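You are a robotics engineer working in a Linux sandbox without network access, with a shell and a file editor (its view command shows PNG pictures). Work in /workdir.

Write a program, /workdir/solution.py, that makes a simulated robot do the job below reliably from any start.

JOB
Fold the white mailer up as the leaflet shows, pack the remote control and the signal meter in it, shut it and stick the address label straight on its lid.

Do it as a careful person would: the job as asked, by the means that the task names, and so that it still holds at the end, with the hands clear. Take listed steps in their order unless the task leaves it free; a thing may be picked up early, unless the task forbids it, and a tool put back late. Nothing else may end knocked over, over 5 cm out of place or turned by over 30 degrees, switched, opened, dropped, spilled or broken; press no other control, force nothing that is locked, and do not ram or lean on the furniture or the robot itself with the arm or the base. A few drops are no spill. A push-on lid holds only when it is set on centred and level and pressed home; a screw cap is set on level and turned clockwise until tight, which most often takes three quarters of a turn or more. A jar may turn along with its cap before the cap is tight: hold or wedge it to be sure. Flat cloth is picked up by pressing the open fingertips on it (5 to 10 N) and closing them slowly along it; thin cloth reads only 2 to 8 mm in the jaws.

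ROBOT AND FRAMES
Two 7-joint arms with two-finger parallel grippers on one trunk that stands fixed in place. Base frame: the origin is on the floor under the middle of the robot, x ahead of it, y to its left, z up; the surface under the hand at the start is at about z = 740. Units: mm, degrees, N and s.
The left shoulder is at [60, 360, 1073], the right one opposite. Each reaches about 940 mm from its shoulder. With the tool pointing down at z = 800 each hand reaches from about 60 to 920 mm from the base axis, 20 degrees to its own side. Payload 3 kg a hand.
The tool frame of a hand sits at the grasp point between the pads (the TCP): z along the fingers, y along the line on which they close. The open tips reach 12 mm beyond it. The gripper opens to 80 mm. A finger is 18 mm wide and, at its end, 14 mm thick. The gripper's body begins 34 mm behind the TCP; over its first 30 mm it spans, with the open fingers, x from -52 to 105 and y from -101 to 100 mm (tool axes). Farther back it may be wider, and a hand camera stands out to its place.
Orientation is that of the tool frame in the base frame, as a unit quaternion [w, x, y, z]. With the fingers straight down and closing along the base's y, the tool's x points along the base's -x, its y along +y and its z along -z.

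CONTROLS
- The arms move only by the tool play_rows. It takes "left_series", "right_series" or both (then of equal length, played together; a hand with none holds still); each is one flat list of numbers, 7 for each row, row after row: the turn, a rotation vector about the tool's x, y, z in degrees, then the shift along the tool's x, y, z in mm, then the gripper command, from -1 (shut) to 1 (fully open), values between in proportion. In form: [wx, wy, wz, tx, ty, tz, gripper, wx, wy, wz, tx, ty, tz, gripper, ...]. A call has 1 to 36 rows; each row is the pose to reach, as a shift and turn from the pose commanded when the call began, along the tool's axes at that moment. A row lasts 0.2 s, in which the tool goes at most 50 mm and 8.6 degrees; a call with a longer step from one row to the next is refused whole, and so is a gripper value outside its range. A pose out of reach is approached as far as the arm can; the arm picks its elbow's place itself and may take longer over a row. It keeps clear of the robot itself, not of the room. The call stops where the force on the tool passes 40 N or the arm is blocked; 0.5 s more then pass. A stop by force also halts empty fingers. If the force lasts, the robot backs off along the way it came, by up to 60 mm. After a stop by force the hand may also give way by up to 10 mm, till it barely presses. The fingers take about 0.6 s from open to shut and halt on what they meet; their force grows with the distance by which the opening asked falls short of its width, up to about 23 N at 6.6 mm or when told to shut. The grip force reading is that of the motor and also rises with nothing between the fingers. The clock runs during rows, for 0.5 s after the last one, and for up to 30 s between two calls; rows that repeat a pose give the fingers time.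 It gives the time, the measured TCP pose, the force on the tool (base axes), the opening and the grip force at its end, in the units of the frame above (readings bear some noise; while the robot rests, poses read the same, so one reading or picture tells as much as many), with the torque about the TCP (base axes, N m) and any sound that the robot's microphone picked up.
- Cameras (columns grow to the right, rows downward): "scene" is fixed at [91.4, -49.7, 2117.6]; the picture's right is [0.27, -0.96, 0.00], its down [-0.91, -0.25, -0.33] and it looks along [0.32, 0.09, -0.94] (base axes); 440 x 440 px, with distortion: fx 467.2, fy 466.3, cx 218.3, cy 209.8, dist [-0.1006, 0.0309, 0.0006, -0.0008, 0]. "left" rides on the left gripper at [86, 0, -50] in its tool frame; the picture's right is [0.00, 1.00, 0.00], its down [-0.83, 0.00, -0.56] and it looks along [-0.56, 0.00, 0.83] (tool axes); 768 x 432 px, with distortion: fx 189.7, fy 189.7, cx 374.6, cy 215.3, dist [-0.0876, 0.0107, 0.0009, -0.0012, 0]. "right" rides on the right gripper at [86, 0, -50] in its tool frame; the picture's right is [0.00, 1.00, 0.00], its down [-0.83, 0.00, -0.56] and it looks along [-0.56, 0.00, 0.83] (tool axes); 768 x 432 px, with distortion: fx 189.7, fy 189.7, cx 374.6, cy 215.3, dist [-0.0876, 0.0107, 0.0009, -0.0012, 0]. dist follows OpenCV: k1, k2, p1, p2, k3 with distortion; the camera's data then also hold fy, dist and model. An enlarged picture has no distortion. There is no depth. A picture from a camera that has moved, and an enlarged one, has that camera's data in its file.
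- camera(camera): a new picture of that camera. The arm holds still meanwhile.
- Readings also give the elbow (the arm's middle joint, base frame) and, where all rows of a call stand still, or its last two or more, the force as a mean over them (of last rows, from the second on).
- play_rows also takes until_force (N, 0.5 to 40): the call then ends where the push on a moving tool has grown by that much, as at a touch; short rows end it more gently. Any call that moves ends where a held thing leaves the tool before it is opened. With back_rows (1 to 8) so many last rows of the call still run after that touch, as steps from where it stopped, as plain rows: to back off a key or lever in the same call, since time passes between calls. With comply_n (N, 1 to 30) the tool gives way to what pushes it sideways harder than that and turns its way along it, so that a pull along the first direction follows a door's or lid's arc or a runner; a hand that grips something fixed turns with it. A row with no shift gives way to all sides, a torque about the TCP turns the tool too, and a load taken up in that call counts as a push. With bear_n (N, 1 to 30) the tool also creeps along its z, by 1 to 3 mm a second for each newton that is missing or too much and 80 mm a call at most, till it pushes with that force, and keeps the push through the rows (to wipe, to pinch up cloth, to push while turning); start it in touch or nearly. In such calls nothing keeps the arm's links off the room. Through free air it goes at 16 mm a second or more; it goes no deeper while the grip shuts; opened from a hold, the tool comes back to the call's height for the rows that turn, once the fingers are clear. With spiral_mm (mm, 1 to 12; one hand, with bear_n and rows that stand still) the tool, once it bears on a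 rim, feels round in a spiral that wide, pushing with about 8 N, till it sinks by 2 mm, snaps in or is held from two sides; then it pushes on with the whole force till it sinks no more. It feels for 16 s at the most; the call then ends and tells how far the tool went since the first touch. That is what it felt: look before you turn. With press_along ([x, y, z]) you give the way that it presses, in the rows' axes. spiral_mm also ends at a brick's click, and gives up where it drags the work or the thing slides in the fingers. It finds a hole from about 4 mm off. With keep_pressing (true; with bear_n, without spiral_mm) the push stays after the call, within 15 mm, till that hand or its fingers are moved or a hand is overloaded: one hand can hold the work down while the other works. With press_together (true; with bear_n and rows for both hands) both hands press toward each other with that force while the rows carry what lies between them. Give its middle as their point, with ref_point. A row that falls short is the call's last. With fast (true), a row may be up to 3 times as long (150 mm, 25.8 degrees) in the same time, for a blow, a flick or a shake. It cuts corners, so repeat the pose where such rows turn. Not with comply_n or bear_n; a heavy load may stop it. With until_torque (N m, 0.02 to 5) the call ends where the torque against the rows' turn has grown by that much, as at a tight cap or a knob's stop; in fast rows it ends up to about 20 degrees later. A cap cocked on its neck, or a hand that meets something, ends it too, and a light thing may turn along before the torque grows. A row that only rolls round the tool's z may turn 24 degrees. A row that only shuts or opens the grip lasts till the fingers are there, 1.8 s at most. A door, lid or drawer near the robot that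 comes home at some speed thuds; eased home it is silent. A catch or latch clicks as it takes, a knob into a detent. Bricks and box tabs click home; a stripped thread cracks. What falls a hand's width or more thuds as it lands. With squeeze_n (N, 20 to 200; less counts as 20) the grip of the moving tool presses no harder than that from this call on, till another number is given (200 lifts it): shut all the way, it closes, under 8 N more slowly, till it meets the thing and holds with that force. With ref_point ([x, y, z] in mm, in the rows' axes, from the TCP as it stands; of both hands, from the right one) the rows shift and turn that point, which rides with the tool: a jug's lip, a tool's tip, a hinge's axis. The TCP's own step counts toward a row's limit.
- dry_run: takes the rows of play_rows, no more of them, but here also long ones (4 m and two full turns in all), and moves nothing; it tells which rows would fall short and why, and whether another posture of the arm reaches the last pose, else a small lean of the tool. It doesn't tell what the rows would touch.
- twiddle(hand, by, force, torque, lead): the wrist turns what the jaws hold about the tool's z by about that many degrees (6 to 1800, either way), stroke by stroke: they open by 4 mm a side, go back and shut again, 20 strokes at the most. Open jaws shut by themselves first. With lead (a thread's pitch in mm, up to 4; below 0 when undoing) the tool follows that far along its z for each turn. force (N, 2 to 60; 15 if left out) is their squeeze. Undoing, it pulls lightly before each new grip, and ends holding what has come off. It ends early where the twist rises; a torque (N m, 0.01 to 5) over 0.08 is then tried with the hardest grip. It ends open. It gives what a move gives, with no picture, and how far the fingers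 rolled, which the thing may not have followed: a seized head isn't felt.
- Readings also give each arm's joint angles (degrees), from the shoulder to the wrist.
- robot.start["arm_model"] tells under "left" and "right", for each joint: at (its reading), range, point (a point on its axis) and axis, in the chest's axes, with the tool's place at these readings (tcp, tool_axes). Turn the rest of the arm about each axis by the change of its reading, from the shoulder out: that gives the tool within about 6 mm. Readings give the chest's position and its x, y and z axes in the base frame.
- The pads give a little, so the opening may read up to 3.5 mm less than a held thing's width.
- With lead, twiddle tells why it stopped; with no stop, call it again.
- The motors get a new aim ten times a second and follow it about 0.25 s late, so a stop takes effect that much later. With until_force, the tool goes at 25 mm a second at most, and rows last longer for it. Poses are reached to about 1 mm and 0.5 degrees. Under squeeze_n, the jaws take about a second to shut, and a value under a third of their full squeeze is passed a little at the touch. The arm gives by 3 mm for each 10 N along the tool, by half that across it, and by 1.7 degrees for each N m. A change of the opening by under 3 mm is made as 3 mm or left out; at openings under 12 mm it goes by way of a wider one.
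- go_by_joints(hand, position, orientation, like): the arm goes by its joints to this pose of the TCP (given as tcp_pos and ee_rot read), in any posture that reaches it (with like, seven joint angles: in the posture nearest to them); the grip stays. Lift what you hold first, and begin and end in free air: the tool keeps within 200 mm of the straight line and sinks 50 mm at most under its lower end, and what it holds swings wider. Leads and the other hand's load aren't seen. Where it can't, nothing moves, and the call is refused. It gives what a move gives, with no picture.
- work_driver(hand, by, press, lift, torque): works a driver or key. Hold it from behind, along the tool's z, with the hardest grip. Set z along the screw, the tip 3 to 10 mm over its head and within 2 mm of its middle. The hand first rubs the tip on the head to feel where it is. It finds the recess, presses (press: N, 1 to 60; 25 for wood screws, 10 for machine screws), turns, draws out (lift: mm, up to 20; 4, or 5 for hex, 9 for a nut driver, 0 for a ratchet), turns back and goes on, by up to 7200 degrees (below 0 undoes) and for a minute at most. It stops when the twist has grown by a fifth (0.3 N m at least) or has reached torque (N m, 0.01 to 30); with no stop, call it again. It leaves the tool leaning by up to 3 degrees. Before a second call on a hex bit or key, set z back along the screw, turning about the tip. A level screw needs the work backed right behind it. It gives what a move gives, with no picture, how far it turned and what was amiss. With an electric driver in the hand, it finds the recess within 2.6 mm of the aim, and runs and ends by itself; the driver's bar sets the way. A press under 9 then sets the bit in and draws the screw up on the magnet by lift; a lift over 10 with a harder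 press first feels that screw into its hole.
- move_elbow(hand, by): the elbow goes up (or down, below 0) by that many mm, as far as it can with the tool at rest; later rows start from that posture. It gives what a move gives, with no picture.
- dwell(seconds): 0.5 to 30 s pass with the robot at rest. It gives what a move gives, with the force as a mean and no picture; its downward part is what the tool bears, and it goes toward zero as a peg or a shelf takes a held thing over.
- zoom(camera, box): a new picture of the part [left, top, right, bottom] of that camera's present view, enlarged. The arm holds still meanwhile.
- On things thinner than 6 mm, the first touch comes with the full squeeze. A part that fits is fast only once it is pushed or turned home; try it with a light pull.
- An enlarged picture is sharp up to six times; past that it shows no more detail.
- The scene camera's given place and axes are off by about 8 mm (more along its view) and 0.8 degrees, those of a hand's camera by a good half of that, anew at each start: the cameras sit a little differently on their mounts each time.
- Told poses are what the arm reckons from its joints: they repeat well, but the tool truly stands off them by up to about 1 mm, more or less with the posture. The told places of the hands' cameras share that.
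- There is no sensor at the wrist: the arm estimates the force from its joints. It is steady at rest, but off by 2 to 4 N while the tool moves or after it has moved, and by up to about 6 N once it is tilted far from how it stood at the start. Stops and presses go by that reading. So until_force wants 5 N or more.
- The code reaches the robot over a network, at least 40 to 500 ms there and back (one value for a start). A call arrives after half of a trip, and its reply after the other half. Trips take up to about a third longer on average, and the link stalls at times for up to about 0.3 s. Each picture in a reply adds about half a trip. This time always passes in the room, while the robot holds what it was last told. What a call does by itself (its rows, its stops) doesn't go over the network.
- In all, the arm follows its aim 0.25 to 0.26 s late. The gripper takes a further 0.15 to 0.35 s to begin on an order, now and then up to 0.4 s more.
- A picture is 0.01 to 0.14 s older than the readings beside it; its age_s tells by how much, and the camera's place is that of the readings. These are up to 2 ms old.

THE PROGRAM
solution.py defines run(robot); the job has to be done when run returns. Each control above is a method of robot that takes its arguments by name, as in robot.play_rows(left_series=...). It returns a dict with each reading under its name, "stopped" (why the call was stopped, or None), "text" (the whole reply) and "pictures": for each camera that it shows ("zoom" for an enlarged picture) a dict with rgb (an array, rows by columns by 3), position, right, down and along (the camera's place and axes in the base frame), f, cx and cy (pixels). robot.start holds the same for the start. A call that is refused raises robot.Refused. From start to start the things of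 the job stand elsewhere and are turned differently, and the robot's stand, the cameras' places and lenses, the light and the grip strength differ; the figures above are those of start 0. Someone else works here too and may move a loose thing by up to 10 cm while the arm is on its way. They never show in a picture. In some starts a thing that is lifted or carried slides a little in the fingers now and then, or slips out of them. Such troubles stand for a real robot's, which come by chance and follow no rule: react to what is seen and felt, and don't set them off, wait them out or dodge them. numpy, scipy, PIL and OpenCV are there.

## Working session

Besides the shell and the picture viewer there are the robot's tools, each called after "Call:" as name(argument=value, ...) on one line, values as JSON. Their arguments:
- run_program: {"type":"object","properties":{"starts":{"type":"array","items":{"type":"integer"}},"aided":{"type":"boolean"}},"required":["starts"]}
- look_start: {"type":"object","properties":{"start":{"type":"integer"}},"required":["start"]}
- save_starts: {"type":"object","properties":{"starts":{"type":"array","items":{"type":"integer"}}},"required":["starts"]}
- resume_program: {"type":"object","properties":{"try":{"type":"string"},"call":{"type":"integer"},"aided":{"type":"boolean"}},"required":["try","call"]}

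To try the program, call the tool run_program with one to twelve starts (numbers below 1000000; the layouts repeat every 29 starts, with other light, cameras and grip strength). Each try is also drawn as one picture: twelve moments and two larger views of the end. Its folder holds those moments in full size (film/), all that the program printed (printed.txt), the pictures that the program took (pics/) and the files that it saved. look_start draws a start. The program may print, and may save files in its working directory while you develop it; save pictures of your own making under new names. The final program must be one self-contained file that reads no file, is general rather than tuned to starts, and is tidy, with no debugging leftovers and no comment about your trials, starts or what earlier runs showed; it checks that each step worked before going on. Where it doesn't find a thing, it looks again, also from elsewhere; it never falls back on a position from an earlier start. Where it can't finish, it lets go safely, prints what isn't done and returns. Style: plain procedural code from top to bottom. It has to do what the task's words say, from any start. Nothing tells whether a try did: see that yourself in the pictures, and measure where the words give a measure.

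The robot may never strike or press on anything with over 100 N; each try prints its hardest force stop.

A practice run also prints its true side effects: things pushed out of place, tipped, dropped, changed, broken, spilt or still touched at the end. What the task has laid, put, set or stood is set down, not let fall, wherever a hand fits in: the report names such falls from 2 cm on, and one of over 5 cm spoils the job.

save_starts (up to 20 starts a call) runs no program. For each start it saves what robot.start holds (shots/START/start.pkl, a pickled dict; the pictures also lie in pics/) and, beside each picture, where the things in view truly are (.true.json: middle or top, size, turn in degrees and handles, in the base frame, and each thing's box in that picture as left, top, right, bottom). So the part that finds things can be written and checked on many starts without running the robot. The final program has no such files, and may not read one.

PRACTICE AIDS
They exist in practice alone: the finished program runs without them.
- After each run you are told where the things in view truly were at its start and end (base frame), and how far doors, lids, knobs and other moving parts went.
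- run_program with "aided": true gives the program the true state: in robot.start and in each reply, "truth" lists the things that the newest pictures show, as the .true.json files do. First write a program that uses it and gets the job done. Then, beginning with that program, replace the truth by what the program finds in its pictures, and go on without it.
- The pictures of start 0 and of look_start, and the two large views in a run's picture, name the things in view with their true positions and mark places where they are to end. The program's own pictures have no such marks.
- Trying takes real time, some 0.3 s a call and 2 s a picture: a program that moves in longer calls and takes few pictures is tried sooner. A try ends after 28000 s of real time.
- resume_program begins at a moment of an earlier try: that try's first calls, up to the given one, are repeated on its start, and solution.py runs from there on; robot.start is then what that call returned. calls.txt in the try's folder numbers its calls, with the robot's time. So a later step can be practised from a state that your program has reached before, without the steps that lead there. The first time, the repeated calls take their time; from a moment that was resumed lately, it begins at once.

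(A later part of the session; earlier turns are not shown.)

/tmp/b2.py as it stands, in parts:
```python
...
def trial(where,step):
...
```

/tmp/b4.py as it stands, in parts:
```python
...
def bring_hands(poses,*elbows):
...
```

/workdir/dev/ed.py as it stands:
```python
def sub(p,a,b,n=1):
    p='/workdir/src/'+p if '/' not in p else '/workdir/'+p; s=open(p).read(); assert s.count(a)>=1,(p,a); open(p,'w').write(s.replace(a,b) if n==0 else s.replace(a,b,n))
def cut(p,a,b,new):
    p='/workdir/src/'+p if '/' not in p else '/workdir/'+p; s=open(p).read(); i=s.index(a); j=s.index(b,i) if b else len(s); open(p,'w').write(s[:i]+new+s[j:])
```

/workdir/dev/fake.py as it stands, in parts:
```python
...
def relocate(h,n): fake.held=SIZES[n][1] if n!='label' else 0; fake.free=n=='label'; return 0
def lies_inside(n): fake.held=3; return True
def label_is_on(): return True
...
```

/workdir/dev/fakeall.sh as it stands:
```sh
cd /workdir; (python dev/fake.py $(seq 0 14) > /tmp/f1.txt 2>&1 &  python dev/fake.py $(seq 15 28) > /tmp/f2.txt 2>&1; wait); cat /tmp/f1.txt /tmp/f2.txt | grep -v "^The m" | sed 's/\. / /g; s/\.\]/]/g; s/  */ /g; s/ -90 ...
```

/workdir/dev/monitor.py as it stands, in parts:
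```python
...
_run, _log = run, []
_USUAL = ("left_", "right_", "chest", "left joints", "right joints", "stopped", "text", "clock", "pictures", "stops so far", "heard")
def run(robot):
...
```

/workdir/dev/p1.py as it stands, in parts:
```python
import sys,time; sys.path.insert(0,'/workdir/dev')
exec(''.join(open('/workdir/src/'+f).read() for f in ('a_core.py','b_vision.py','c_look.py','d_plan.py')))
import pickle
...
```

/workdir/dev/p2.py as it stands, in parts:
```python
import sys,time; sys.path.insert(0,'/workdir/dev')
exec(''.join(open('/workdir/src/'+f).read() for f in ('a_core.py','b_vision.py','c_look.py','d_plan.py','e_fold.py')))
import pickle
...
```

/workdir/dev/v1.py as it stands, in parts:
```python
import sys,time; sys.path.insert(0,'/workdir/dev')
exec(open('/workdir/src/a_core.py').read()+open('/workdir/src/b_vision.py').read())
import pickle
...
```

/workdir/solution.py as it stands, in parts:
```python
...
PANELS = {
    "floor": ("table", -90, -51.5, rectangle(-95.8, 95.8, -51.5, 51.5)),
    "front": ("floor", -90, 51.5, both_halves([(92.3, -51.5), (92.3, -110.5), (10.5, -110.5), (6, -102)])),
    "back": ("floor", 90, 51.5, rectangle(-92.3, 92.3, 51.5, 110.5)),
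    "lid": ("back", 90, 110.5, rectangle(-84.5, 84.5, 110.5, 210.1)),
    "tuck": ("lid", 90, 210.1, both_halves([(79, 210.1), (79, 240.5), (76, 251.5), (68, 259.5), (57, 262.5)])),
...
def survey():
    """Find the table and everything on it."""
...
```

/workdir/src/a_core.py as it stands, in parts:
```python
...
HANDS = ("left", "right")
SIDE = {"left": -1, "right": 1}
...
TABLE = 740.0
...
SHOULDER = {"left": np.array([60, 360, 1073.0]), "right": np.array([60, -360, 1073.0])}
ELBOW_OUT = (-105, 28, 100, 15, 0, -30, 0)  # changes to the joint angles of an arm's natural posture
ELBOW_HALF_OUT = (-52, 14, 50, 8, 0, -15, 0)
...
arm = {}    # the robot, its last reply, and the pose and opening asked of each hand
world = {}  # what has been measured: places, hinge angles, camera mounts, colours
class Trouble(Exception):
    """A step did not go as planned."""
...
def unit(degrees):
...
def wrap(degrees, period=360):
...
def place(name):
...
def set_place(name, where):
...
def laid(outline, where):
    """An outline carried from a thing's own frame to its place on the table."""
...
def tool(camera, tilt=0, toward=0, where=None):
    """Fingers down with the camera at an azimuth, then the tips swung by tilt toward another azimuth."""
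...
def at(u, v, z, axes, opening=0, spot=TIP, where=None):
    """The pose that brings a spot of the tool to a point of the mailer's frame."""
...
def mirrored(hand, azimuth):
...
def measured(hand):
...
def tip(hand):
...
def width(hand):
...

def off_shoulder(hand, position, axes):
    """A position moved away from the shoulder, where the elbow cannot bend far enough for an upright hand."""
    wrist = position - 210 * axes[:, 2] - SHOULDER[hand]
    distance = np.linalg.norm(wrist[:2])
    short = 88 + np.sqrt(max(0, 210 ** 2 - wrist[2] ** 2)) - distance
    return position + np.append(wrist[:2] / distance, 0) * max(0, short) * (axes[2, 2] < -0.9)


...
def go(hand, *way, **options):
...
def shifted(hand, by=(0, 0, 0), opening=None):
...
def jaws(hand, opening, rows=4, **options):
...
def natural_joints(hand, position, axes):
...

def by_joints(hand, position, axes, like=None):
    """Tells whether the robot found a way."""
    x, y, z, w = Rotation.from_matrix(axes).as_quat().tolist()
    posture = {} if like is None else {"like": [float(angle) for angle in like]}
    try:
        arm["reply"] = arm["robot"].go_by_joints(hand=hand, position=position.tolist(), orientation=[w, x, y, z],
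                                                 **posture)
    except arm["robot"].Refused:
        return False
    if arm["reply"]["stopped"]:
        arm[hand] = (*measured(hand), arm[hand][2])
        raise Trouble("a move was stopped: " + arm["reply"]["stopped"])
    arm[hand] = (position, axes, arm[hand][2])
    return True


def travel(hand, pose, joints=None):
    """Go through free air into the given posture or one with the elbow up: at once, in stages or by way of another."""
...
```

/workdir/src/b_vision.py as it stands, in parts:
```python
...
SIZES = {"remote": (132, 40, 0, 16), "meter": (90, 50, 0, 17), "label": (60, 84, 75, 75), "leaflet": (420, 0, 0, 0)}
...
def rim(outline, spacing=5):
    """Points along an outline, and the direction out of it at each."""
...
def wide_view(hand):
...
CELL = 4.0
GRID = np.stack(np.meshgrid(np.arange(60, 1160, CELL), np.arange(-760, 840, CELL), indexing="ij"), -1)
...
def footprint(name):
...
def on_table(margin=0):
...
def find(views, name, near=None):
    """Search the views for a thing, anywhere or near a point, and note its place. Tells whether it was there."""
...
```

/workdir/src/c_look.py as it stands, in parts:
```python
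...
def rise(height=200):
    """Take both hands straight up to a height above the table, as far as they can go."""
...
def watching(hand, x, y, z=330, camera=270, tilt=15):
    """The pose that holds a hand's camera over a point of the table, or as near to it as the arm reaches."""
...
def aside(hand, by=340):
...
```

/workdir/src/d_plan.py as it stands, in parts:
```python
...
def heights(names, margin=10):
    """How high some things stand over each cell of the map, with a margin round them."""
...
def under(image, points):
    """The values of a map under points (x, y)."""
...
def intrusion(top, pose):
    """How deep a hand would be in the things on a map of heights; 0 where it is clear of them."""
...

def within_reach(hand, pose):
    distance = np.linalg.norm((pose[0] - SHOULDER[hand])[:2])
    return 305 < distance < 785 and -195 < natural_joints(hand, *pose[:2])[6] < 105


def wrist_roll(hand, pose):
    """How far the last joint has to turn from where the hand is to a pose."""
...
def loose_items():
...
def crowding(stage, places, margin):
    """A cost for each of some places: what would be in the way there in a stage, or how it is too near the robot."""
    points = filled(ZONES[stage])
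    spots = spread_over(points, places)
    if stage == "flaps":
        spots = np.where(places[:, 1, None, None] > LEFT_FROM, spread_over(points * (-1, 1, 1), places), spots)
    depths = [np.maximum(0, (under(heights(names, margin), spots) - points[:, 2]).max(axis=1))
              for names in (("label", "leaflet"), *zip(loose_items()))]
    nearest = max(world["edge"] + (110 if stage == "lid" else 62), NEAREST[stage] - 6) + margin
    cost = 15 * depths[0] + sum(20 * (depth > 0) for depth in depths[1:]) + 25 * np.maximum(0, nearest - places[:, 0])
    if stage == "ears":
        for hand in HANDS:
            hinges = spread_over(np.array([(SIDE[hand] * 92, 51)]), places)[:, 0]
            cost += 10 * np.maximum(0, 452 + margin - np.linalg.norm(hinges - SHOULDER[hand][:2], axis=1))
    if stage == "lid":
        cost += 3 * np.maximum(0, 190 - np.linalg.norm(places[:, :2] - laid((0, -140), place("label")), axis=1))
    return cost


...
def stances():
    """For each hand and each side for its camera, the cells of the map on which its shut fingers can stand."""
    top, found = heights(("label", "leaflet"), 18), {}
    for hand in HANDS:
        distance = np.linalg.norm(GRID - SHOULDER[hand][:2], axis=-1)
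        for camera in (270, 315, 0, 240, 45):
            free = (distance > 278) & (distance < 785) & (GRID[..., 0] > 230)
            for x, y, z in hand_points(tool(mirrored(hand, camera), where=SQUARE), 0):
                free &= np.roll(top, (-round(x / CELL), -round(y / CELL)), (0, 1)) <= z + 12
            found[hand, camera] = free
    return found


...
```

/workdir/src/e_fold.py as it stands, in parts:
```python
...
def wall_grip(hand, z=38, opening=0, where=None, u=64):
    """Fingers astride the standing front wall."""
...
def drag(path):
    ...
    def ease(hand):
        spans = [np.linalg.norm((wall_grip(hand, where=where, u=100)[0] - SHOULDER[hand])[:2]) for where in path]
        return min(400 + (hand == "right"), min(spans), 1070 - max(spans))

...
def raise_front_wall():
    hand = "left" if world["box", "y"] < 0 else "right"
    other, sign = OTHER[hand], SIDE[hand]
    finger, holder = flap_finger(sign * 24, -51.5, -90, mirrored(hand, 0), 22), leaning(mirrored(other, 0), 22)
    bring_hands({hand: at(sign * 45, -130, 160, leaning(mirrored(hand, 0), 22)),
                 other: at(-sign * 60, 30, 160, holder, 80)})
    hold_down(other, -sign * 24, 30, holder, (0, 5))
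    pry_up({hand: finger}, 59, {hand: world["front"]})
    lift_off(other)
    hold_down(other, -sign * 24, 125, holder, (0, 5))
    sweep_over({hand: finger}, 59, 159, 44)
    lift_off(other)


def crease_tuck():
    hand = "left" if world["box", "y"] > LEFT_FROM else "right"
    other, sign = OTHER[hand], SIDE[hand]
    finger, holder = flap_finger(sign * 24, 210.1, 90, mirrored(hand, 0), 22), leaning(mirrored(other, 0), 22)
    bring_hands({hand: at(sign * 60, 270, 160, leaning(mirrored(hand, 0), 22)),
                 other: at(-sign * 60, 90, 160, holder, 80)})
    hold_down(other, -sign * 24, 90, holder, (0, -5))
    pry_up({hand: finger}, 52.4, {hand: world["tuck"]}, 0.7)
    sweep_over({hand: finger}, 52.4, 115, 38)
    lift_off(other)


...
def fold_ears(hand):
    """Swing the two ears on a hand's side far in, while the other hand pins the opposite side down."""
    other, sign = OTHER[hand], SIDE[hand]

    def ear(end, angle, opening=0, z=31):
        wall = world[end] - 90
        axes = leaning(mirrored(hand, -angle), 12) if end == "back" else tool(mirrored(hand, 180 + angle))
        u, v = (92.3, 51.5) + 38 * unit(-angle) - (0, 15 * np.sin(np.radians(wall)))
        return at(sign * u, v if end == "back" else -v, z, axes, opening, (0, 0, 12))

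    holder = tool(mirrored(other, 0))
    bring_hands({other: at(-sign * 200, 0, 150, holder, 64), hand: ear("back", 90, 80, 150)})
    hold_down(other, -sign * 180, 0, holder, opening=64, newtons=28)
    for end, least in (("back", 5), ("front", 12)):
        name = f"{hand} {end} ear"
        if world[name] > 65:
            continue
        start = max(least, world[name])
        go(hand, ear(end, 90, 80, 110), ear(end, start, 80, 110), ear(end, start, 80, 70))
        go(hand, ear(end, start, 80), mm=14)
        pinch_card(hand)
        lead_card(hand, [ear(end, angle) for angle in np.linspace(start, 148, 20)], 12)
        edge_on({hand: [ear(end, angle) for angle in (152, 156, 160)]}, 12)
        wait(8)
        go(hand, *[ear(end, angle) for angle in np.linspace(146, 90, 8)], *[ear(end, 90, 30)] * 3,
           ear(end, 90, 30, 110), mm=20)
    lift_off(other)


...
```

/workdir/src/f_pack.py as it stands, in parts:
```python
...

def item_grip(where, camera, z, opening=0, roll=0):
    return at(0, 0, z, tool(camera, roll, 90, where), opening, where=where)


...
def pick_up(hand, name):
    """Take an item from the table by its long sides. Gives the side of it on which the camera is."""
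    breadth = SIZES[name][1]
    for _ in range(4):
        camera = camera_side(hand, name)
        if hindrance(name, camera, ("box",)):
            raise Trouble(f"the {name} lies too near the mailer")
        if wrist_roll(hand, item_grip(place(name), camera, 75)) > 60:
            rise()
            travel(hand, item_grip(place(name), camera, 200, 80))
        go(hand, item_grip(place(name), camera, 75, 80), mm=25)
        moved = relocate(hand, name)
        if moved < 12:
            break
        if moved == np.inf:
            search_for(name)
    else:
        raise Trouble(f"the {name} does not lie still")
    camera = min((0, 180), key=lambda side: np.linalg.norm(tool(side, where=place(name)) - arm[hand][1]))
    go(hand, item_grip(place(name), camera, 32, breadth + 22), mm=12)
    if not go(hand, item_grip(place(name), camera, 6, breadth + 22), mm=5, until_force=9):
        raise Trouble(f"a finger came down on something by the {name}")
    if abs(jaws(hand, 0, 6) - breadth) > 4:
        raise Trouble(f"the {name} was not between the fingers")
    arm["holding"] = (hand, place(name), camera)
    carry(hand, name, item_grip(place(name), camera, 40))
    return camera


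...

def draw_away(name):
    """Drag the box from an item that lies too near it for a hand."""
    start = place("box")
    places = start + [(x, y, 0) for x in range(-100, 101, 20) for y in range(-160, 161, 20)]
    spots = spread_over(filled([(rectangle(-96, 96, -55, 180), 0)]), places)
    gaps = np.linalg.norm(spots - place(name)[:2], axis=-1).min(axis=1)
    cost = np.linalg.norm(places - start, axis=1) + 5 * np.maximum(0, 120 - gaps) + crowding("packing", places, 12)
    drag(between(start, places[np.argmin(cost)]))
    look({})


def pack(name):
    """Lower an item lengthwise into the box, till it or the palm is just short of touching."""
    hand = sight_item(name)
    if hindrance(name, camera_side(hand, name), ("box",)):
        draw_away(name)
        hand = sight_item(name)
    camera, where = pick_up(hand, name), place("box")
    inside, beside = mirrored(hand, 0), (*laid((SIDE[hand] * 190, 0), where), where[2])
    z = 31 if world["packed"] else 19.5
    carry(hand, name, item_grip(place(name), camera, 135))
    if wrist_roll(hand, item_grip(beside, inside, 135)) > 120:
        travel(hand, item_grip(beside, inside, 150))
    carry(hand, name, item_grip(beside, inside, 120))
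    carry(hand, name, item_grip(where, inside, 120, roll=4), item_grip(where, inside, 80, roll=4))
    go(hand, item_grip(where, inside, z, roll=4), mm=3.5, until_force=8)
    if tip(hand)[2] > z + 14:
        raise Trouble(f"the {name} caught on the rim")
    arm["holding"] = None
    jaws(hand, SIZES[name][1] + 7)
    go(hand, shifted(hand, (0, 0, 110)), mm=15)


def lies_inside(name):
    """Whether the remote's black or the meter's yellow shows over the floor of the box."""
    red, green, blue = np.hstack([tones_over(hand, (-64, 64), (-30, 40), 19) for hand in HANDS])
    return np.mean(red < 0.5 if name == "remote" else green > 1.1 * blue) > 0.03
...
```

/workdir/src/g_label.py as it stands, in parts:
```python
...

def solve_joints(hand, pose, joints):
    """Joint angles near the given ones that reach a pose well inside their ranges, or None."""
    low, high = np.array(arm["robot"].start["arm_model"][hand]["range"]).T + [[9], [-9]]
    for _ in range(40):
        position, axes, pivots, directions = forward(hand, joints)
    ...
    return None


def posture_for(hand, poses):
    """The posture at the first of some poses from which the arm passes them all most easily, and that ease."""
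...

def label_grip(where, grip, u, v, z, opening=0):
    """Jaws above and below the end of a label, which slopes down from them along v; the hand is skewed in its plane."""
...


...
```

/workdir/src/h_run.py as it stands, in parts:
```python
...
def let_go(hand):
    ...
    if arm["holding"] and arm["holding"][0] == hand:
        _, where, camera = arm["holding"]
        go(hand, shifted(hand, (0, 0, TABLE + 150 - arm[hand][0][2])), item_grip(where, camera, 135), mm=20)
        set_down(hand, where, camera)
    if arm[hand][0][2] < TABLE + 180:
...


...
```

```bash
cd /workdir && cp -r src /tmp/src_140 && grep -n "within_reach\|item_grip\|camera_side\|\"holding\"" src/*.py dev/debug.py dev/fake.py | grep -v "^src/f_pack"; python - <<'EOF'
exec(open('dev/ed.py').read())
sub('e_fold.py','''other: at(-sign * 60, 30, 160, holder, 80)})''','''other: at(-sign * 60, 30, 160, holder, 80)}, (hand, ELBOW_OUT), (other, ELBOW_OUT))''')
sub('e_fold.py','''other: at(-sign * 60, 90, 160, holder, 80)})''','''other: at(-sign * 60, 90, 160, holder, 80)}, (other, ELBOW_OUT))''')
sub('e_fold.py','''hand: ear("back", 90, 80, 150)})''','''hand: ear("back", 90, 80, 150)}, (other, ELBOW_HALF_OUT))''')
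g=open('src/g_label.py').read(); a=g.index('def solve_joints'); b=g.index('def label_grip')
ik=g[a:b]; open('src/g_label.py','w').write(g[:a]+g[b:])
sub('a_core.py','def by_joints(',ik+'def by_joints(')
sub('a_core.py','def off_shoulder(','''def span(hand, position):
    """How far a point is from a shoulder, seen from above."""
    return np.linalg.norm(np.asarray(position)[..., :2] - SHOULDER[hand][:2], axis=-1)


def off_shoulder(''')
sub('d_plan.py','''def within_reach(hand, pose):
    distance = np.linalg.norm((pose[0] - SHOULDER[hand])[:2])
    return 305 < distance < 785 and -195 < natural_joints(hand, *pose[:2])[6] < 105


''','')
sub('d_plan.py','np.linalg.norm(hinges - SHOULDER[hand][:2], axis=1)','span(hand, hinges)')
sub('d_plan.py','np.linalg.norm(GRID - SHOULDER[hand][:2], axis=-1)','span(hand, GRID)')
sub('e_fold.py','[np.linalg.norm((wall_grip(hand, where=where, u=100)[0] - SHOULDER[hand])[:2]) for where in path]','[span(hand, wall_grip(hand, where=where, u=100)[0]) for where in path]')
f=open('src/f_pack.py').read(); a=f.index('def item_grip'); b=f.index('def lies_inside')
new='''CRAMPED = 330  # an arm takes an item that lies nearer to its shoulder than this with a leaning hand
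LEANING_GRIPS = ((0, 27, 0), (0, 27, 180), (180, 27, 0), (180, 27, 180))


def item_grip(where, grip, z, opening=0):
    """Fingers astride an item. A grip is the camera's azimuth, a tilt and its azimuth, all in the item's frame."""
    return at(0, 0, z + grip[1] / 12, tool(*grip, where), opening, where=where)


def hindrance(name, grip, things=("box", "label", "leaflet")):
    """How deep a hand that takes an item would be in some other things."""
    return intrusion(heights(things), item_grip(place(name), grip, 6, SIZES[name][1] + 24))


def upright_grip(hand, name):
    """The grip with the camera at that end of an item where it has more room, on the hand's own side if may be."""
    sides = (0, 180) if SIDE[hand] * unit(world[name, "yaw"])[1] < 0 else (180, 0)
    return min([(camera, 0, 0) for camera in sides], key=lambda grip: hindrance(name, grip))


def leaning_grip(hand, name):
    """The grip, leaning along an item, that suits the arm best, and the posture for it."""
    options = []
    for grip in LEANING_GRIPS:
        ease, posture = posture_for(hand, [item_grip(place(name), grip, z) for z in (200, 140, 75, 6)])
        options.append((ease - hindrance(name, grip), grip, posture))
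    return max(options, key=lambda option: option[0])[1:]


def search_for(name):
    """Look over the whole table for a thing that is not where it was."""
    rise()
    for x in (420, 560):
        bring_hands({hand: watching(hand, x, 30 - SIDE[hand] * 280, 400) for hand in HANDS})
        if find([wide_view(hand) for hand in HANDS], name):
            return
    raise Trouble(f"the {name} was not found")


def sight_item(name):
    """Bring the nearer hand over an item and see where that lies. Gives the hand."""
    idle, hand = HANDS if world[name, "y"] < world["box", "y"] else HANDS[::-1]
    bring_hands({hand: item_grip(place(name), upright_grip(hand, name), 200, 80), idle: aside(idle)})
    if relocate(hand, name) == np.inf:
        search_for(name)
    return hand


def hover(hand, name):
    """Bring open fingers close over an item, till it is seen to lie right under them. Gives the grip."""
    for _ in range(4):
        where, grip, posture = place(name), upright_grip(hand, name), None
        if span(hand, where) < CRAMPED:
            grip, posture = leaning_grip(hand, name)
        if hindrance(name, grip, ("box",)):
            raise Trouble(f"the {name} lies too near the mailer")
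        if grip[1] or arm[hand][1][2, 2] > -0.95 or wrist_roll(hand, item_grip(where, grip, 75)) > 60:
            rise()
            travel(hand, item_grip(where, grip, 200, 80), posture)
        go(hand, item_grip(where, grip, 75, 80), mm=25)
        moved = relocate(hand, name)
        if moved < 12:
            world[name, "yaw"] = where[2] + wrap(world[name, "yaw"] - where[2], 180)
            return grip
        if moved == np.inf:
            search_for(name)
    raise Trouble(f"the {name} does not lie still")


def carry(hand, name, *way):
    go(hand, *way, mm=20, degrees=6)
    if abs(width(hand) - SIZES[name][1]) > 6:
        arm["holding"] = None
        raise Trouble(f"the {name} slipped out of the fingers")
    if np.linalg.norm(measured(hand)[0] - off_shoulder(hand, *way[-1][:2])) > 20:
        raise Trouble(f"the arm could not carry the {name} on")


def pick_up(hand, name):
    """Take an item from the table by its long sides. Gives the grip."""
    breadth, grip = SIZES[name][1], hover(hand, name)
    go(hand, item_grip(place(name), grip, 32, breadth + 22), mm=12)
    if not go(hand, item_grip(place(name), grip, 6, breadth + 22), mm=5, until_force=9):
        raise Trouble(f"a finger came down on something by the {name}")
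    if abs(jaws(hand, 0, 6) - breadth) > 4:
        raise Trouble(f"the {name} was not between the fingers")
    arm["holding"] = (hand, place(name), grip)
    carry(hand, name, item_grip(place(name), grip, 40))
    return grip


def set_down(hand, where, grip):
    go(hand, item_grip(where, grip, 40), mm=20, degrees=6)
    go(hand, item_grip(where, grip, 5), mm=3, until_force=7)
    arm["holding"] = None
    jaws(hand, width(hand) + 16)
    go(hand, shifted(hand, (0, 0, 60)), mm=20)


def put_aside(hand, name, grip, taken=False):
    """Lay the item in a hand down on the nearest free part of the table from which it is easy to take."""
    start, things = place(name), ["box", "label", "leaflet", *(other for other in loose_items() if other != name)]
    top, outline = heights(things), rim(footprint(name), 10)[0][:, :2]
    busy = taken | (top > 0) | ~on_table(15) | (abs(GRID[..., 1]) < 310)
    room = cv2.distanceTransform(np.uint8(~busy), cv2.DIST_L2, 5) * CELL
    options = []
    for middle in GRID[::4, ::4][room[::4, ::4] > 30]:
        cost = np.linalg.norm(middle - start[:2]) + 3 * max(0, CRAMPED + 70 - span(hand, middle))
        for swing in (0,) if grip[1] else (0, 45, -45, 90, -90):
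            where = np.array([*middle, start[2] + swing])
            options.append((cost + abs(swing) / 2 + 12 * max(0, 40 - under(room, laid(outline, where)).min()), *where))
    for _, *where in sorted(options):
        pose = item_grip(where, grip, 6, 80)
        wrist_follows = grip[1] or (-195 < natural_joints(hand, *pose[:2])[6] < 105 and wrist_roll(hand, pose) < 130)
        if CRAMPED + 15 < span(hand, where) < 785 - 6 * grip[1] and wrist_follows and not intrusion(top, pose):
            carry(hand, name, item_grip(start, grip, 130), item_grip(where, grip, 130))
            set_down(hand, where, grip)
            set_place(name, where)
            return
    raise Trouble(f"there is no free place for the {name}")


def park(name, taken):
    """Move an item out of the room that is taken."""
    hand = sight_item(name)
    put_aside(hand, name, pick_up(hand, name), taken)


'''+f[f.index('def draw_away'):f.index('def pack(')]+'''def pack(name):
    """Lower an item lengthwise into the box with an upright hand, till it or the palm is just short of touching."""
    hand = sight_item(name)
    if hindrance(name, upright_grip(hand, name), ("box",)):
        draw_away(name)
        hand = sight_item(name)
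    while (grip := pick_up(hand, name))[1]:
        put_aside(hand, name, grip)
    where, z = place("box"), 30.7 if world["packed"] else 19.2
    beside = (*laid((SIDE[hand] * 190, 0), where), where[2])
    upright, rolled = (mirrored(hand, 0), 0, 0), (mirrored(hand, 0), 4, 90)
    carry(hand, name, item_grip(place(name), grip, 135))
    if wrist_roll(hand, item_grip(beside, upright, 135)) > 120:
        travel(hand, item_grip(beside, upright, 150))
    carry(hand, name, item_grip(beside, upright, 120))
    carry(hand, name, item_grip(where, rolled, 120), item_grip(where, rolled, 80))
    go(hand, item_grip(where, rolled, z), mm=3.5, until_force=8)
    if tip(hand)[2] > z + 14:
        raise Trouble(f"the {name} caught on the rim")
    arm["holding"] = None
    jaws(hand, SIZES[name][1] + 7)
    go(hand, shifted(hand, (0, 0, 110)), mm=15)


'''
open('src/f_pack.py','w').write(f[:a]+new+f[b:])
sub('h_run.py','''        _, where, camera = arm["holding"]
        go(hand, shifted(hand, (0, 0, TABLE + 150 - arm[hand][0][2])), item_grip(where, camera, 135), mm=20)
        set_down(hand, where, camera)''','''        _, where, grip = arm["holding"]
        go(hand, shifted(hand, (0, 0, TABLE + 150 - arm[hand][0][2])), item_grip(where, grip, 135), mm=20)
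        set_down(hand, where, grip)''')
EOF
sed -n '/^def find(/,/^def /p' src/b_vision.py; sed -n '/^SIZES/,/^$/p' src/b_vision.py; GAP=15 bash dev/fakeall.sh >/dev/null; cat /tmp/fall.txt | sed 's/ROLLl.*\] \(right\|left\) ([^)]*)=[0-9] \[/.. [/; s/\(right\|left\) ([^)]*)=[0-9]//'
```

```text
src/d_plan.py:70:def within_reach(hand, pose):
src/h_run.py:7:    if arm["holding"] and arm["holding"][0] == hand:
src/h_run.py:8:        _, where, camera = arm["holding"]
src/h_run.py:9:        go(hand, shifted(hand, (0, 0, TABLE + 150 - arm[hand][0][2])), item_grip(where, camera, 135), mm=20)
src/h_run.py:26:    arm["holding"] = None
def find(views, name, near=None):
    """Search the views for a thing, anywhere or near a point, and note its place. Tells whether it was there."""
    allowed = on_table(90 if name in ("leaflet", "label") else -20)
    if near is not None:
        allowed &= np.linalg.norm(GRID - near[:2], axis=-1) < 170
    if name == "box":
        card = table_map(views, "card", corners(plates("box"))[:, 2].mean() - TABLE)
        terms = [(card, 1, plan_view(), 0), (card, -1, plan_view(), 24)]
        yaws, radius, enough = range(-180, 180, 5), 320, 0.5
    elif name == "leaflet":
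        paper = table_map(views, "grey", 0) * ~covered(plan_view(), place("box"), 6)
        foot, beside = rectangle(-215, 215, 0, 40), rectangle(222, 260, 0, 40)
        terms = [(paper, 1, [foot], 0), (paper, -1, [-foot], 0), (paper, -0.3, [beside, beside * (-1, 1)], 0),
                 (table_map(views, "card", 0), 0.3, [foot + (0, 60)], 0)]
        yaws, radius, enough = range(-120, -59, 2), 280, 0.65
    elif name == "label":
        card, dark = table_map(views, "card", 75), table_map(views, "dark", 75)
        sheet, beside = rectangle(-30, 30, -42, 42), rectangle(36, 52, -10, 90)
        terms = [(card - dark, 1, [sheet], 0), (card * (1 - dark), -1, [sheet], 12),
                 (dark, 1, [beside, beside * (-1, 1), rectangle(-36, 36, 50, 90)], 0)]
        yaws, radius, enough = range(-180, 180, 5), 120, 1.1
    else:
        own, wood = (table_map(views, kind, 14, ("box", "label", "leaflet"), 0)
                     for kind in ("dark" if name == "remote" else "yellow", "wood"))
        own, body = small_patches(own), [footprint(name)]
        terms = [(own, 1, body, 0), (own, -1, body, 20), (wood, -0.5, body, 0)]
        yaws, radius, enough = range(-90, 90, 5), 100, 0.3
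        allowed &= ~covered(plan_view(), place("box"), 0 if world["front"] < 60 else 12)
        allowed &= heights(("label", "leaflet")) < 0
    score, where = best_match(terms, yaws, radius, allowed)
    if score > enough:
        set_place(name, where)
    return score > enough


def close_view(hand, name, margin=30):
SIZES = {"remote": (132, 40, 0, 16), "meter": (90, 50, 0, 17), "label": (60, 84, 75, 75), "leaflet": (420, 0, 0, 0)}

0 t=959 [398 32] [446 24] .. [446 24 0] 
1 t=1020 [398 -24] [318 16] Pr [446 16] .. [446 16 0]
2 t=939 [470 48] .. [518 24 0] 
3 t=947 [470 64] .. [518 24 0] 
4 t=972 [398 16] [446 16] .. [446 16 0] 
5 t=1016 [390 16] Pm [446 16] .. [446 16 0] 
6 t=1072 [411 39 -25] [422 24] [342 24] [446 80] .. [438 32 0] 
7 t=1000 [496 -21 -24] [430 16] .. [462 16 0] 
8 t=1056 [438 -16] Pm [358 -8] [446 8] .. [446 8 0] 
9 t=976 [390 56] [446 48] .. [446 40 0] 
10 t=947 [486 120] .. [534 40 -10] tuck_in:arms=1 
11 t=971 [470 184 -100] [470 80 -100] .. [518 168 0] make_ready:reachl=6 
12 t=1051 Pr [419 61 -155] [406 48] [438 24] .. [446 40 0] 
13 t=1170 Pr Pm [467 213 -196] [438 104] [358 128] [462 168] fold_ears:arms=2 [518 152 -80] [454 96] .. [454 240 180] tuck_in:arms=3 
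14 t=1058 [398 -64] Pm [318 -8] Pr [446 16] .. [446 16 0]
15 t=1071 Pm Pr [430 16] [350 16] [454 24] .. [454 40 180] 
16 t=937 [446 0] .. [470 16 0] 
17 t=950 [430 16] .. [462 16 0]
18 t=990 [406 24] [334 16] [446 16] .. [446 16 0] 
19 t=1059 [414 -40] Pr [358 -24] Pm [446 16] .. [446 16 0] 
20 t=1074 Pr [411 69 -25] [422 40] [326 96] [454 136] .. [422 112 0] 
21 t=964 [454 24] .. [486 24 0] 
22 t=1023 Pm [438 8] [366 48] [446 32] .. [446 32 0] 
23 t=1092 Pm [432 65 -25] [438 80] [358 112] [470 136] [502 120 -80] .. [470 120 0]
24 t=996 [499 153 -161] [438 96] .. [486 104 0] 
25 t=1032 Pr [414 32] [334 24] [446 64] .. [446 32 0] 
26 t=1100 [411 1 -155] [390 -8] [318 16] Pm [438 56 -80] .. [430 32 0] 
27 t=1020 [444 65 -155] [398 24] [446 24] .. [446 24 0]
28 t=1001 [460 103 -155] [430 48] .. [454 24 0] 
```

```bash
cd /workdir && python mk.py final && cat > /tmp/x.py <<'EOF'


def run(robot):
    global relocate, width
    arm.update(robot=robot, reply=robot.start, clicks=0, holding=None, busy="right")
    arm.update({hand: (*measured(hand), 80) for hand in HANDS})
    world.update({(hand, k): 0.0 for hand in HANDS for k in range(6)}, **dict.fromkeys(PANELS, 0.0))
    world.update(packed=[], fast=("floor",), pressed=False)
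    set_place("box", (0, 0, 0))
    survey()
    print("edge", world["edge"])
    relocate = lambda hand, name: 0
    width = lambda hand: 50
    for x, y in ((280, 360), (285, 290), (290, 450), (335, 400), (345, 500)):
        for yaw in (0, 30, 60, 90, -60, -30):
            set_place("meter", (x, y, yaw))
            t = arm["reply"]["clock"]
            try:
                hand = sight_item("meter")
                grip = pick_up(hand, "meter")
                q = np.round(arm["reply"]["left_joint angles"])
                put_aside(hand, "meter", grip)
                print(t, x, y, yaw, grip, q, place("meter").round())
                pick_up(hand, "meter"); arm["holding"] = None
            except Trouble as e:
                print(t, x, y, yaw, e); arm["holding"] = None
                arm["left"] = (*measured("left"), 80)
EOF
cat /tmp/x.py dev/monitor.py >> solution.py
```

```text
(no output)
```

Call:
run_program(starts=[1], aided=true)

```text
start 1: the program ran to its end; ended at 1113 s after 618 calls; force stops 0; side effects: none; picture: runs/142_start1/film.png
truly, at the start (base frame, mm): white mailer middle [376.0, -50.0, 741.0], turned -88.0 degrees; remote control middle [443.0, 286.0, 748.0], turned -112.0 degrees; white mailer inside top [380.0, -50.0, 743.0], turned -88.0 degrees; signal meter middle [667.0, 296.0, 748.0], turned -174.0 degrees; address label middle [560.0, -399.0, 815.0], turned -82.0 degrees; label feeder middle [601.0, -393.0, 777.0], turned -82.0 degrees; white mailer right lid wing middle [540.0, -151.0, 741.0], turned to 0.0 degrees (shut 90.0, open 0.0); white mailer right back ear middle [459.0, -162.0, 741.0], turned to 0.0 degrees (shut 90.0, open 0.0); leaflet middle [790.0, -65.0, 873.0], turned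 -85.0 degrees; white mailer right inner wall middle [381.0, -240.0, 741.0], turned to -0.0 degrees (shut 90.0, open 0.0); white mailer right wall top middle [380.0, -208.0, 741.0], turned to -0.0 degrees (shut 90.0, open 0.0); white mailer left lid wing middle [534.0, 61.0, 741.0], turned to 0.0 degrees (shut 90.0, open 0.0); white mailer right outer wall middle [380.0, -175.0, 741.0], turned to -0.0 degrees (shut 90.0, open 0.0); white mailer tuck flap middle [612.0, -43.0, 741.0], turned to -0.0 degrees (shut 90.0, open 0.0); white mailer lid middle [537.0, -45.0, 741.0], turned to -0.0 degrees (shut 90.0, open 0.0); white mailer left back ear middle [453.0, 67.0, 741.0], turned to 0.0 degrees (shut 90.0, open 0.0)
truly, at the end (base frame, mm): white mailer middle [376.0, -50.0, 741.0], turned -88.0 degrees; remote control middle [443.0, 286.0, 748.0], turned -112.0 degrees; white mailer inside top [380.0, -50.0, 743.0], turned -88.0 degrees; signal meter middle [667.0, 296.0, 748.0], turned -174.0 degrees; address label middle [560.0, -399.0, 815.0], turned -82.0 degrees; label feeder middle [601.0, -393.0, 777.0], turned -82.0 degrees; white mailer right inner wall middle [381.0, -240.0, 741.0], turned to -0.0 degrees (shut 90.0, open 0.0); white mailer right back ear middle [459.0, -162.0, 741.0], turned to 0.0 degrees (shut 90.0, open 0.0); white mailer right wall top middle [380.0, -208.0, 741.0], turned to -0.0 degrees (shut 90.0, open 0.0); white mailer right lid wing middle [540.0, -151.0, 741.0], turned to 0.0 degrees (shut 90.0, open 0.0); white mailer right outer wall middle [380.0, -175.0, 741.0], turned to -0.0 degrees (shut 90.0, open 0.0); white mailer left inner wall middle [371.0, 141.0, 741.0], turned to -0.0 degrees (shut 90.0, open 0.0); white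 mailer left wall top middle [372.0, 109.0, 741.0], turned to -0.0 degrees (shut 90.0, open 0.0); white mailer right front ear middle [300.0, -167.0, 741.0], turned to -0.0 degrees (shut 90.0, open 0.0); white mailer lid middle [537.0, -45.0, 741.0], turned to -0.0 degrees (shut 90.0, open 0.0); white mailer back wall middle [457.0, -48.0, 741.0], turned to -0.0 degrees (shut 90.0, open 0.0)
truly, parts that move: white mailer right lid wing turns from 90 (shut) to 0 (open) degrees: 0 at the start, 0 to 0 on the way, 0 at the end; white mailer right back ear turns from 90 (shut) to 0 (open) degrees: 0 at the start, 0 to 0 on the way, 0 at the end; white mailer right inner wall turns from 90 (shut) to 0 (open) degrees: -0 at the start, -0 to -0 on the way, -0 at the end; white mailer right wall top turns from 90 (shut) to 0 (open) degrees: -0 at the start, -0 to -0 on the way, -0 at the end; white mailer left lid wing turns from 90 (shut) to 0 (open) degrees: 0 at the start, 0 to 0 on the way, 0 at the end; white mailer right outer wall turns from 90 (shut) to 0 (open) degrees: -0 at the start, -0 to -0 on the way, -0 at the end; white mailer tuck flap turns from 90 (shut) to 0 (open) degrees: -0 at the start, -0 to -0 on the way, -0 at the end; white mailer lid turns from 90 (shut) to 0 (open) degrees: -0 at the start, -0 to -0 on the way, -0 at the end
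edge 246.0
19.8 280 360 0 (180, 27, 180) [-44.   4.  42. 168.  -6.  36.   4.] [460. 424.   0.]
62.7 280 360 30 (0, 27, 180) [  80.  -31. -106.  167.  -41.   41. -132.] [460. 440.  30.]
105.8 280 360 60 the left arm found no way
116.5 280 360 90 the left arm found no way
125.0 280 360 -60 the left arm found no way
136.2 280 360 -30 (180, 27, 180) [-81. -27. 106. 168.  36.  39. -45.] [460. 440. -30.]
176.9 285 290 0 (180, 27, 180) [-22.   6.  35. 166.   4.  36.   9.] [460. 424.   0.]
215.2 285 290 30 (0, 27, 180) [  93.  -36. -108.  167.  -43.   38. -118.] [460. 440.  30.]
258.4 285 290 60 the left arm found no way
269.5 285 290 90 (0, 27, 0) [ 56.   2. -30. 171. -52.  30. -15.] [460. 440.  90.]
307.4 285 290 -60 (180, 27, 180) [-65. -26. 107. 168.  27.  34. -47.] [460. 456. -60.]
348.0 285 290 -30 (180, 27, 180) [-23.   6.  40. 165. -15.  38.   2.] [460. 440. -30.]
386.7 290 450 0 (180, 27, 180) [-25.   6.   7. 164. -15.  37.  -4.] [444. 472.   0.]
424.2 290 450 30 (180, 27, 180) [-16.   6.  -7. 163.   6.  38.   2.] [444. 472.  30.]
470.2 290 450 60 (180, 27, 180) [-22.   5.  -4. 165.  26.  36.   9.] [444. 456.  60.]
513.8 290 450 90 (180, 27, 180) [-124.  -26.  102.  165.   72.   54.    0.] [444. 472.  90.]
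555.4 290 450 -60 the arm could not carry the meter on
578.7 290 450 -30 (180, 27, 180) [-103.  -27.  109.  167.   25.   31.  -53.] [444. 472. -30.]
621.3 335 400 0 (180, 27, 180) [-22.   9.  14. 158.  -9.  40.   0.] [460. 424.   0.]
658.6 335 400 30 (180, 27, 180) [ -7.   9.  -4. 159.  14.  39.   6.] [444. 472.  30.]
704.2 335 400 60 (180, 27, 180) [ -7.   7.  -7. 162.  35.  36.  13.] [444. 456.  60.]
748.1 335 400 90 (180, 27, 180) [-85.  12.  66. 168.  42.  22.  30.] [444. 472.  90.]
790.6 335 400 -60 (0, 27, 180) [ 110.  -16. -115.  162.  -63.   45. -186.] [444. 456. -60.]
833.5 335 400 -30 (180, 27, 180) [-25.   9.  20. 160. -29.  39.  -7.] [444. 472. -30.]
872.4 345 500 0 (180, 27, 180) [-34.  13.  10. 152. -18.  43.  -7.] [444. 488.   0.]
908.9 345 500 30 (180, 27, 180) [-19.  13.  -7. 151.   5.  43.  -1.] [444. 472.  30.]
955.3 345 500 60 (0, 27, 180) [   3.   14.  -32.  152.   31.   44. -177.] [444. 456.  60.]
993.4 345 500 90 (180, 27, 180) [-26.  10.  -6. 157.  42.  36.  18.] [444. 472.  90.]
1036.5 345 500 -60 (180, 27, 180) [-21.   8.   0. 160. -60.  31. -23.] [444. 456. -60.]
1074.9 345 500 -30 (180, 27, 180) [-34.  11.  14. 155. -38.  39. -15.] [444. 472. -30.]
```

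```bash
cd /workdir && python dev/gaps.py 142 15 | cut -c1-250 | head -14; python - <<'EOF'
exec(open('dev/ed.py').read())
sub('f_pack.py','''    """Fingers astride an item. A grip is the camera's azimuth, a tilt and its azimuth, all in the item's frame."""
    return at(0, 0, z + grip[1] / 12, tool(*grip, where), opening, where=where)
''','''    """Fingers astride an item. A grip is the camera's azimuth, a tilt and its azimuth, all in the item's frame.

    A leaning hand comes and goes on a slope, away from the shoulder.
    """
    ahead = 0.6 * max(0, z - 40) if grip in LEANING_GRIPS else 0
    return at(0, 0, z + grip[1] / 12, tool(*grip, where), opening, where=np.add(where, (ahead, 0, 0)))
''')
EOF
cat > /tmp/b5.py <<'EOF'
__name__='x'
exec(open('/tmp/b2.py').read())
trial((376,-50,-88),lambda:0)
for x, y in ((280, 360), (285, 290), (290, 450), (335, 400)):
    for yaw in (0, 30, 60, 90, -60, -30):
        r=[posture_for('left',[item_grip((x,y,yaw),g,z) for z in (200,140,75,40,6)]) for g in LEANING_GRIPS]
        print(x,y,yaw,[round(max(e,-99)) for e,_ in r],max(r,key=lambda a:a[0])[1])
EOF
python /tmp/b5.py
```

```text
142_start1 {}
     (1.7, ['survey:905'], ["truth [{'name': 'white mailer', 'centre': [376.0, -50.0, 741.0], 'size': [191.0, 103.0, 3.0], 'yaw': -88.0, 'tilt': 0, 'foot_top_z': [740.0, 743.0]}, "])
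     (7.0, ['survey:912', 'calibrate:890'], ["truth [{'name': 'white mailer', 'centre': [376.0, -50.0, 741.0], 'size': [191.0, 103.0, 3.0], 'yaw': -88.0, 'tilt': 0, 'foot_top_z': [740.0, 743.0]}, "])
     (10.2, ['survey:912', 'calibrate:890'], ["truth [{'name': 'white mailer', 'centre': [376.0, -50.0, 741.0], 'size': [191.0, 103.0, 3.0], 'yaw': -88.0, 'tilt': 0, 'foot_top_z': [740.0, 743.0]}, "])
     (13.3, ['survey:912', 'calibrate:890'], ["truth [{'name': 'white mailer', 'centre': [376.0, -50.0, 741.0], 'size': [191.0, 103.0, 3.0], 'yaw': -88.0, 'tilt': 0, 'foot_top_z': [740.0, 743.0]}, "])
     (16.5, ['survey:912', 'calibrate:890'], ["truth [{'name': 'white mailer', 'centre': [376.0, -50.0, 741.0], 'size': [191.0, 103.0, 3.0], 'yaw': -88.0, 'tilt': 0, 'foot_top_z': [740.0, 743.0]}, "])
     (19.8, ['survey:912', 'calibrate:890'], ["truth [{'name': 'white mailer', 'centre': [376.0, -50.0, 741.0], 'size': [191.0, 103.0, 3.0], 'yaw': -88.0, 'tilt': 0, 'foot_top_z': [740.0, 743.0]}, "])
     (26.1, ['sight_item:1526', 'bring_hands:814', 'travel:317'], ["truth [{'name': 'white mailer', 'centre': [376.0, -50.0, 741.0], 'size': [191.0, 103.0, 3.0], 'yaw': -88.0, 'tilt': 0, 'foot_top_z': [740.0, 743.0]}, "])
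     (27.9, ['sight_item:1526', 'bring_hands:818', 'travel:317'], ["truth [{'name': 'white mailer', 'centre': [376.0, -50.0, 741.0], 'size': [191.0, 103.0, 3.0], 'yaw': -88.0, 'tilt': 0, 'foot_top_z': [740.0, 743.0]}, "])
     (30.1, ['sight_item:1526', 'bring_hands:819'], ["truth [{'name': 'white mailer', 'centre': [376.0, -50.0, 741.0], 'size': [191.0, 103.0, 3.0], 'yaw': -88.0, 'tilt': 0, 'foot_top_z': [740.0, 743.0]}, "])
     (31.7, ['pick_up:1564', 'hover:1542', 'travel:317'], ["truth [{'name': 'white mailer', 'centre': [376.0, -50.0, 741.0], 'size': [191.0, 103.0, 3.0], 'yaw': -88.0, 'tilt': 0, 'foot_top_z': [740.0, 743.0]}, "])
     (33.3, ['pick_up:1564', 'hover:1543'], ["truth [{'name': 'white mailer', 'centre': [376.0, -50.0, 741.0], 'size': [191.0, 103.0, 3.0], 'yaw': -88.0, 'tilt': 0, 'foot_top_z': [740.0, 743.0]}, "])
     (34.7, ['pick_up:1565'], ["truth [{'name': 'white mailer', 'centre': [376.0, -50.0, 741.0], 'size': [191.0, 103.0, 3.0], 'yaw': -88.0, 'tilt': 0, 'foot_top_z': [740.0, 743.0]}, "])
(np.float64(2.4843233565544267), (np.int64(15), np.int64(17)))
280 360 0 [-99, -99, -99, -99] None
280 360 30 [-99, -99, -99, -99] None
280 360 60 [-99, -99, -99, -99] None
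280 360 90 [-99, -99, -99, -99] None
280 360 -60 [-99, -99, -99, -99] None
280 360 -30 [-99, -6, -99, -99] [-75. -74.  79. 147.  46.  91. 109.]
285 290 0 [-99, -99, -99, -99] None
285 290 30 [-99, -99, -99, -99] None
285 290 60 [-99, -99, -99, -99] None
285 290 90 [-99, -99, -99, -99] None
285 290 -60 [-99, -6, -99, -99] [ 127.   52. -104.  151.   31.   71.  110.]
285 290 -30 [-99, -6, -99, -6] [  5. -11.  11. 147.  -5.  70. -12.]
290 450 0 [-99, -6, -99, -6] [-21.  -9.   9. 145.  -5.  70. -10.]
290 450 30 [-99, -6, -99, -6] [-13.  -9.  -6. 145.   5.  70.   9.]
290 450 60 [-99, -6, -99, -6] [-17. -12.  -7. 149.  16.  66.  27.]
290 450 90 [-99, -6, -99, -36] [  36.  -42.  -68.  158.  -16.   54. -100.]
290 450 -60 [-99, -99, -99, -99] None
290 450 -30 [-99, -6, -99, -6] [  95.   54. -102.  148.   33.   73.  110.]
335 400 0 [-99, -6, -99, -6] [-14.  -3.   9. 138.  -2.  71.  -4.]
335 400 30 [-23, -6, -23, -6] [ -1.  -4.  -9. 140.   9.  70.  15.]
335 400 60 [-99, -6, -99, -6] [ -5.  -8.  -9. 145.  20.  64.  33.]
335 400 90 [-99, -6, -99, -6] [-20. -14.   3. 153.  34.  54.  50.]
335 400 -60 [-99, -6, -99, -6] [  2. -10.   2. 148. -25.  60. -40.]
335 400 -30 [-34, -6, -35, -6] [-10.  -5.  10. 142. -13.  68. -22.]
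```

```bash
cd /workdir && python - <<'EOF'
exec(open('dev/ed.py').read())
f=open('src/f_pack.py').read(); a=f.index('def leaning_grip'); b=f.index('def search_for')
f=f[:a]+'''def leaning_grip(hand, name):
    """The grip with the wrist leaning out over that end of an item which is farther from the shoulder."""
    near_end = min((0, 180), key=lambda end: span(hand, laid(50 * unit(end), place(name))))
    return near_end, LEAN, near_end


'''+f[b:]
open('src/f_pack.py','w').write(f)
sub('f_pack.py','LEANING_GRIPS = ((0, 27, 0), (0, 27, 180), (180, 27, 0), (180, 27, 180))','LEAN = 30')
sub('f_pack.py','if grip in LEANING_GRIPS else','if grip[1] == LEAN else')
sub('f_pack.py','''        where, grip, posture = place(name), upright_grip(hand, name), None
        if span(hand, where) < CRAMPED:
            grip, posture = leaning_grip(hand, name)
''','''        where = place(name)
        grip = leaning_grip(hand, name) if span(hand, where) < CRAMPED else upright_grip(hand, name)
''')
sub('f_pack.py','200, 80), posture)','200, 80))')
a=open('src/a_core.py').read(); i=a.index('def solve_joints'); j=a.index('def by_joints'); ik=a[i:j]
open('src/a_core.py','w').write(a[:i]+a[j:]); sub('g_label.py','def label_grip(',ik+'def label_grip(')
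sub('dev/monitor.py','"stops so far", "heard")','"stops so far", "heard", "truth")')
EOF
python mk.py final; sed -i 's/, (345, 500))/, (310, 230))/' /tmp/x.py; cat /tmp/x.py dev/monitor.py >> solution.py
```

```text
(no output)
```

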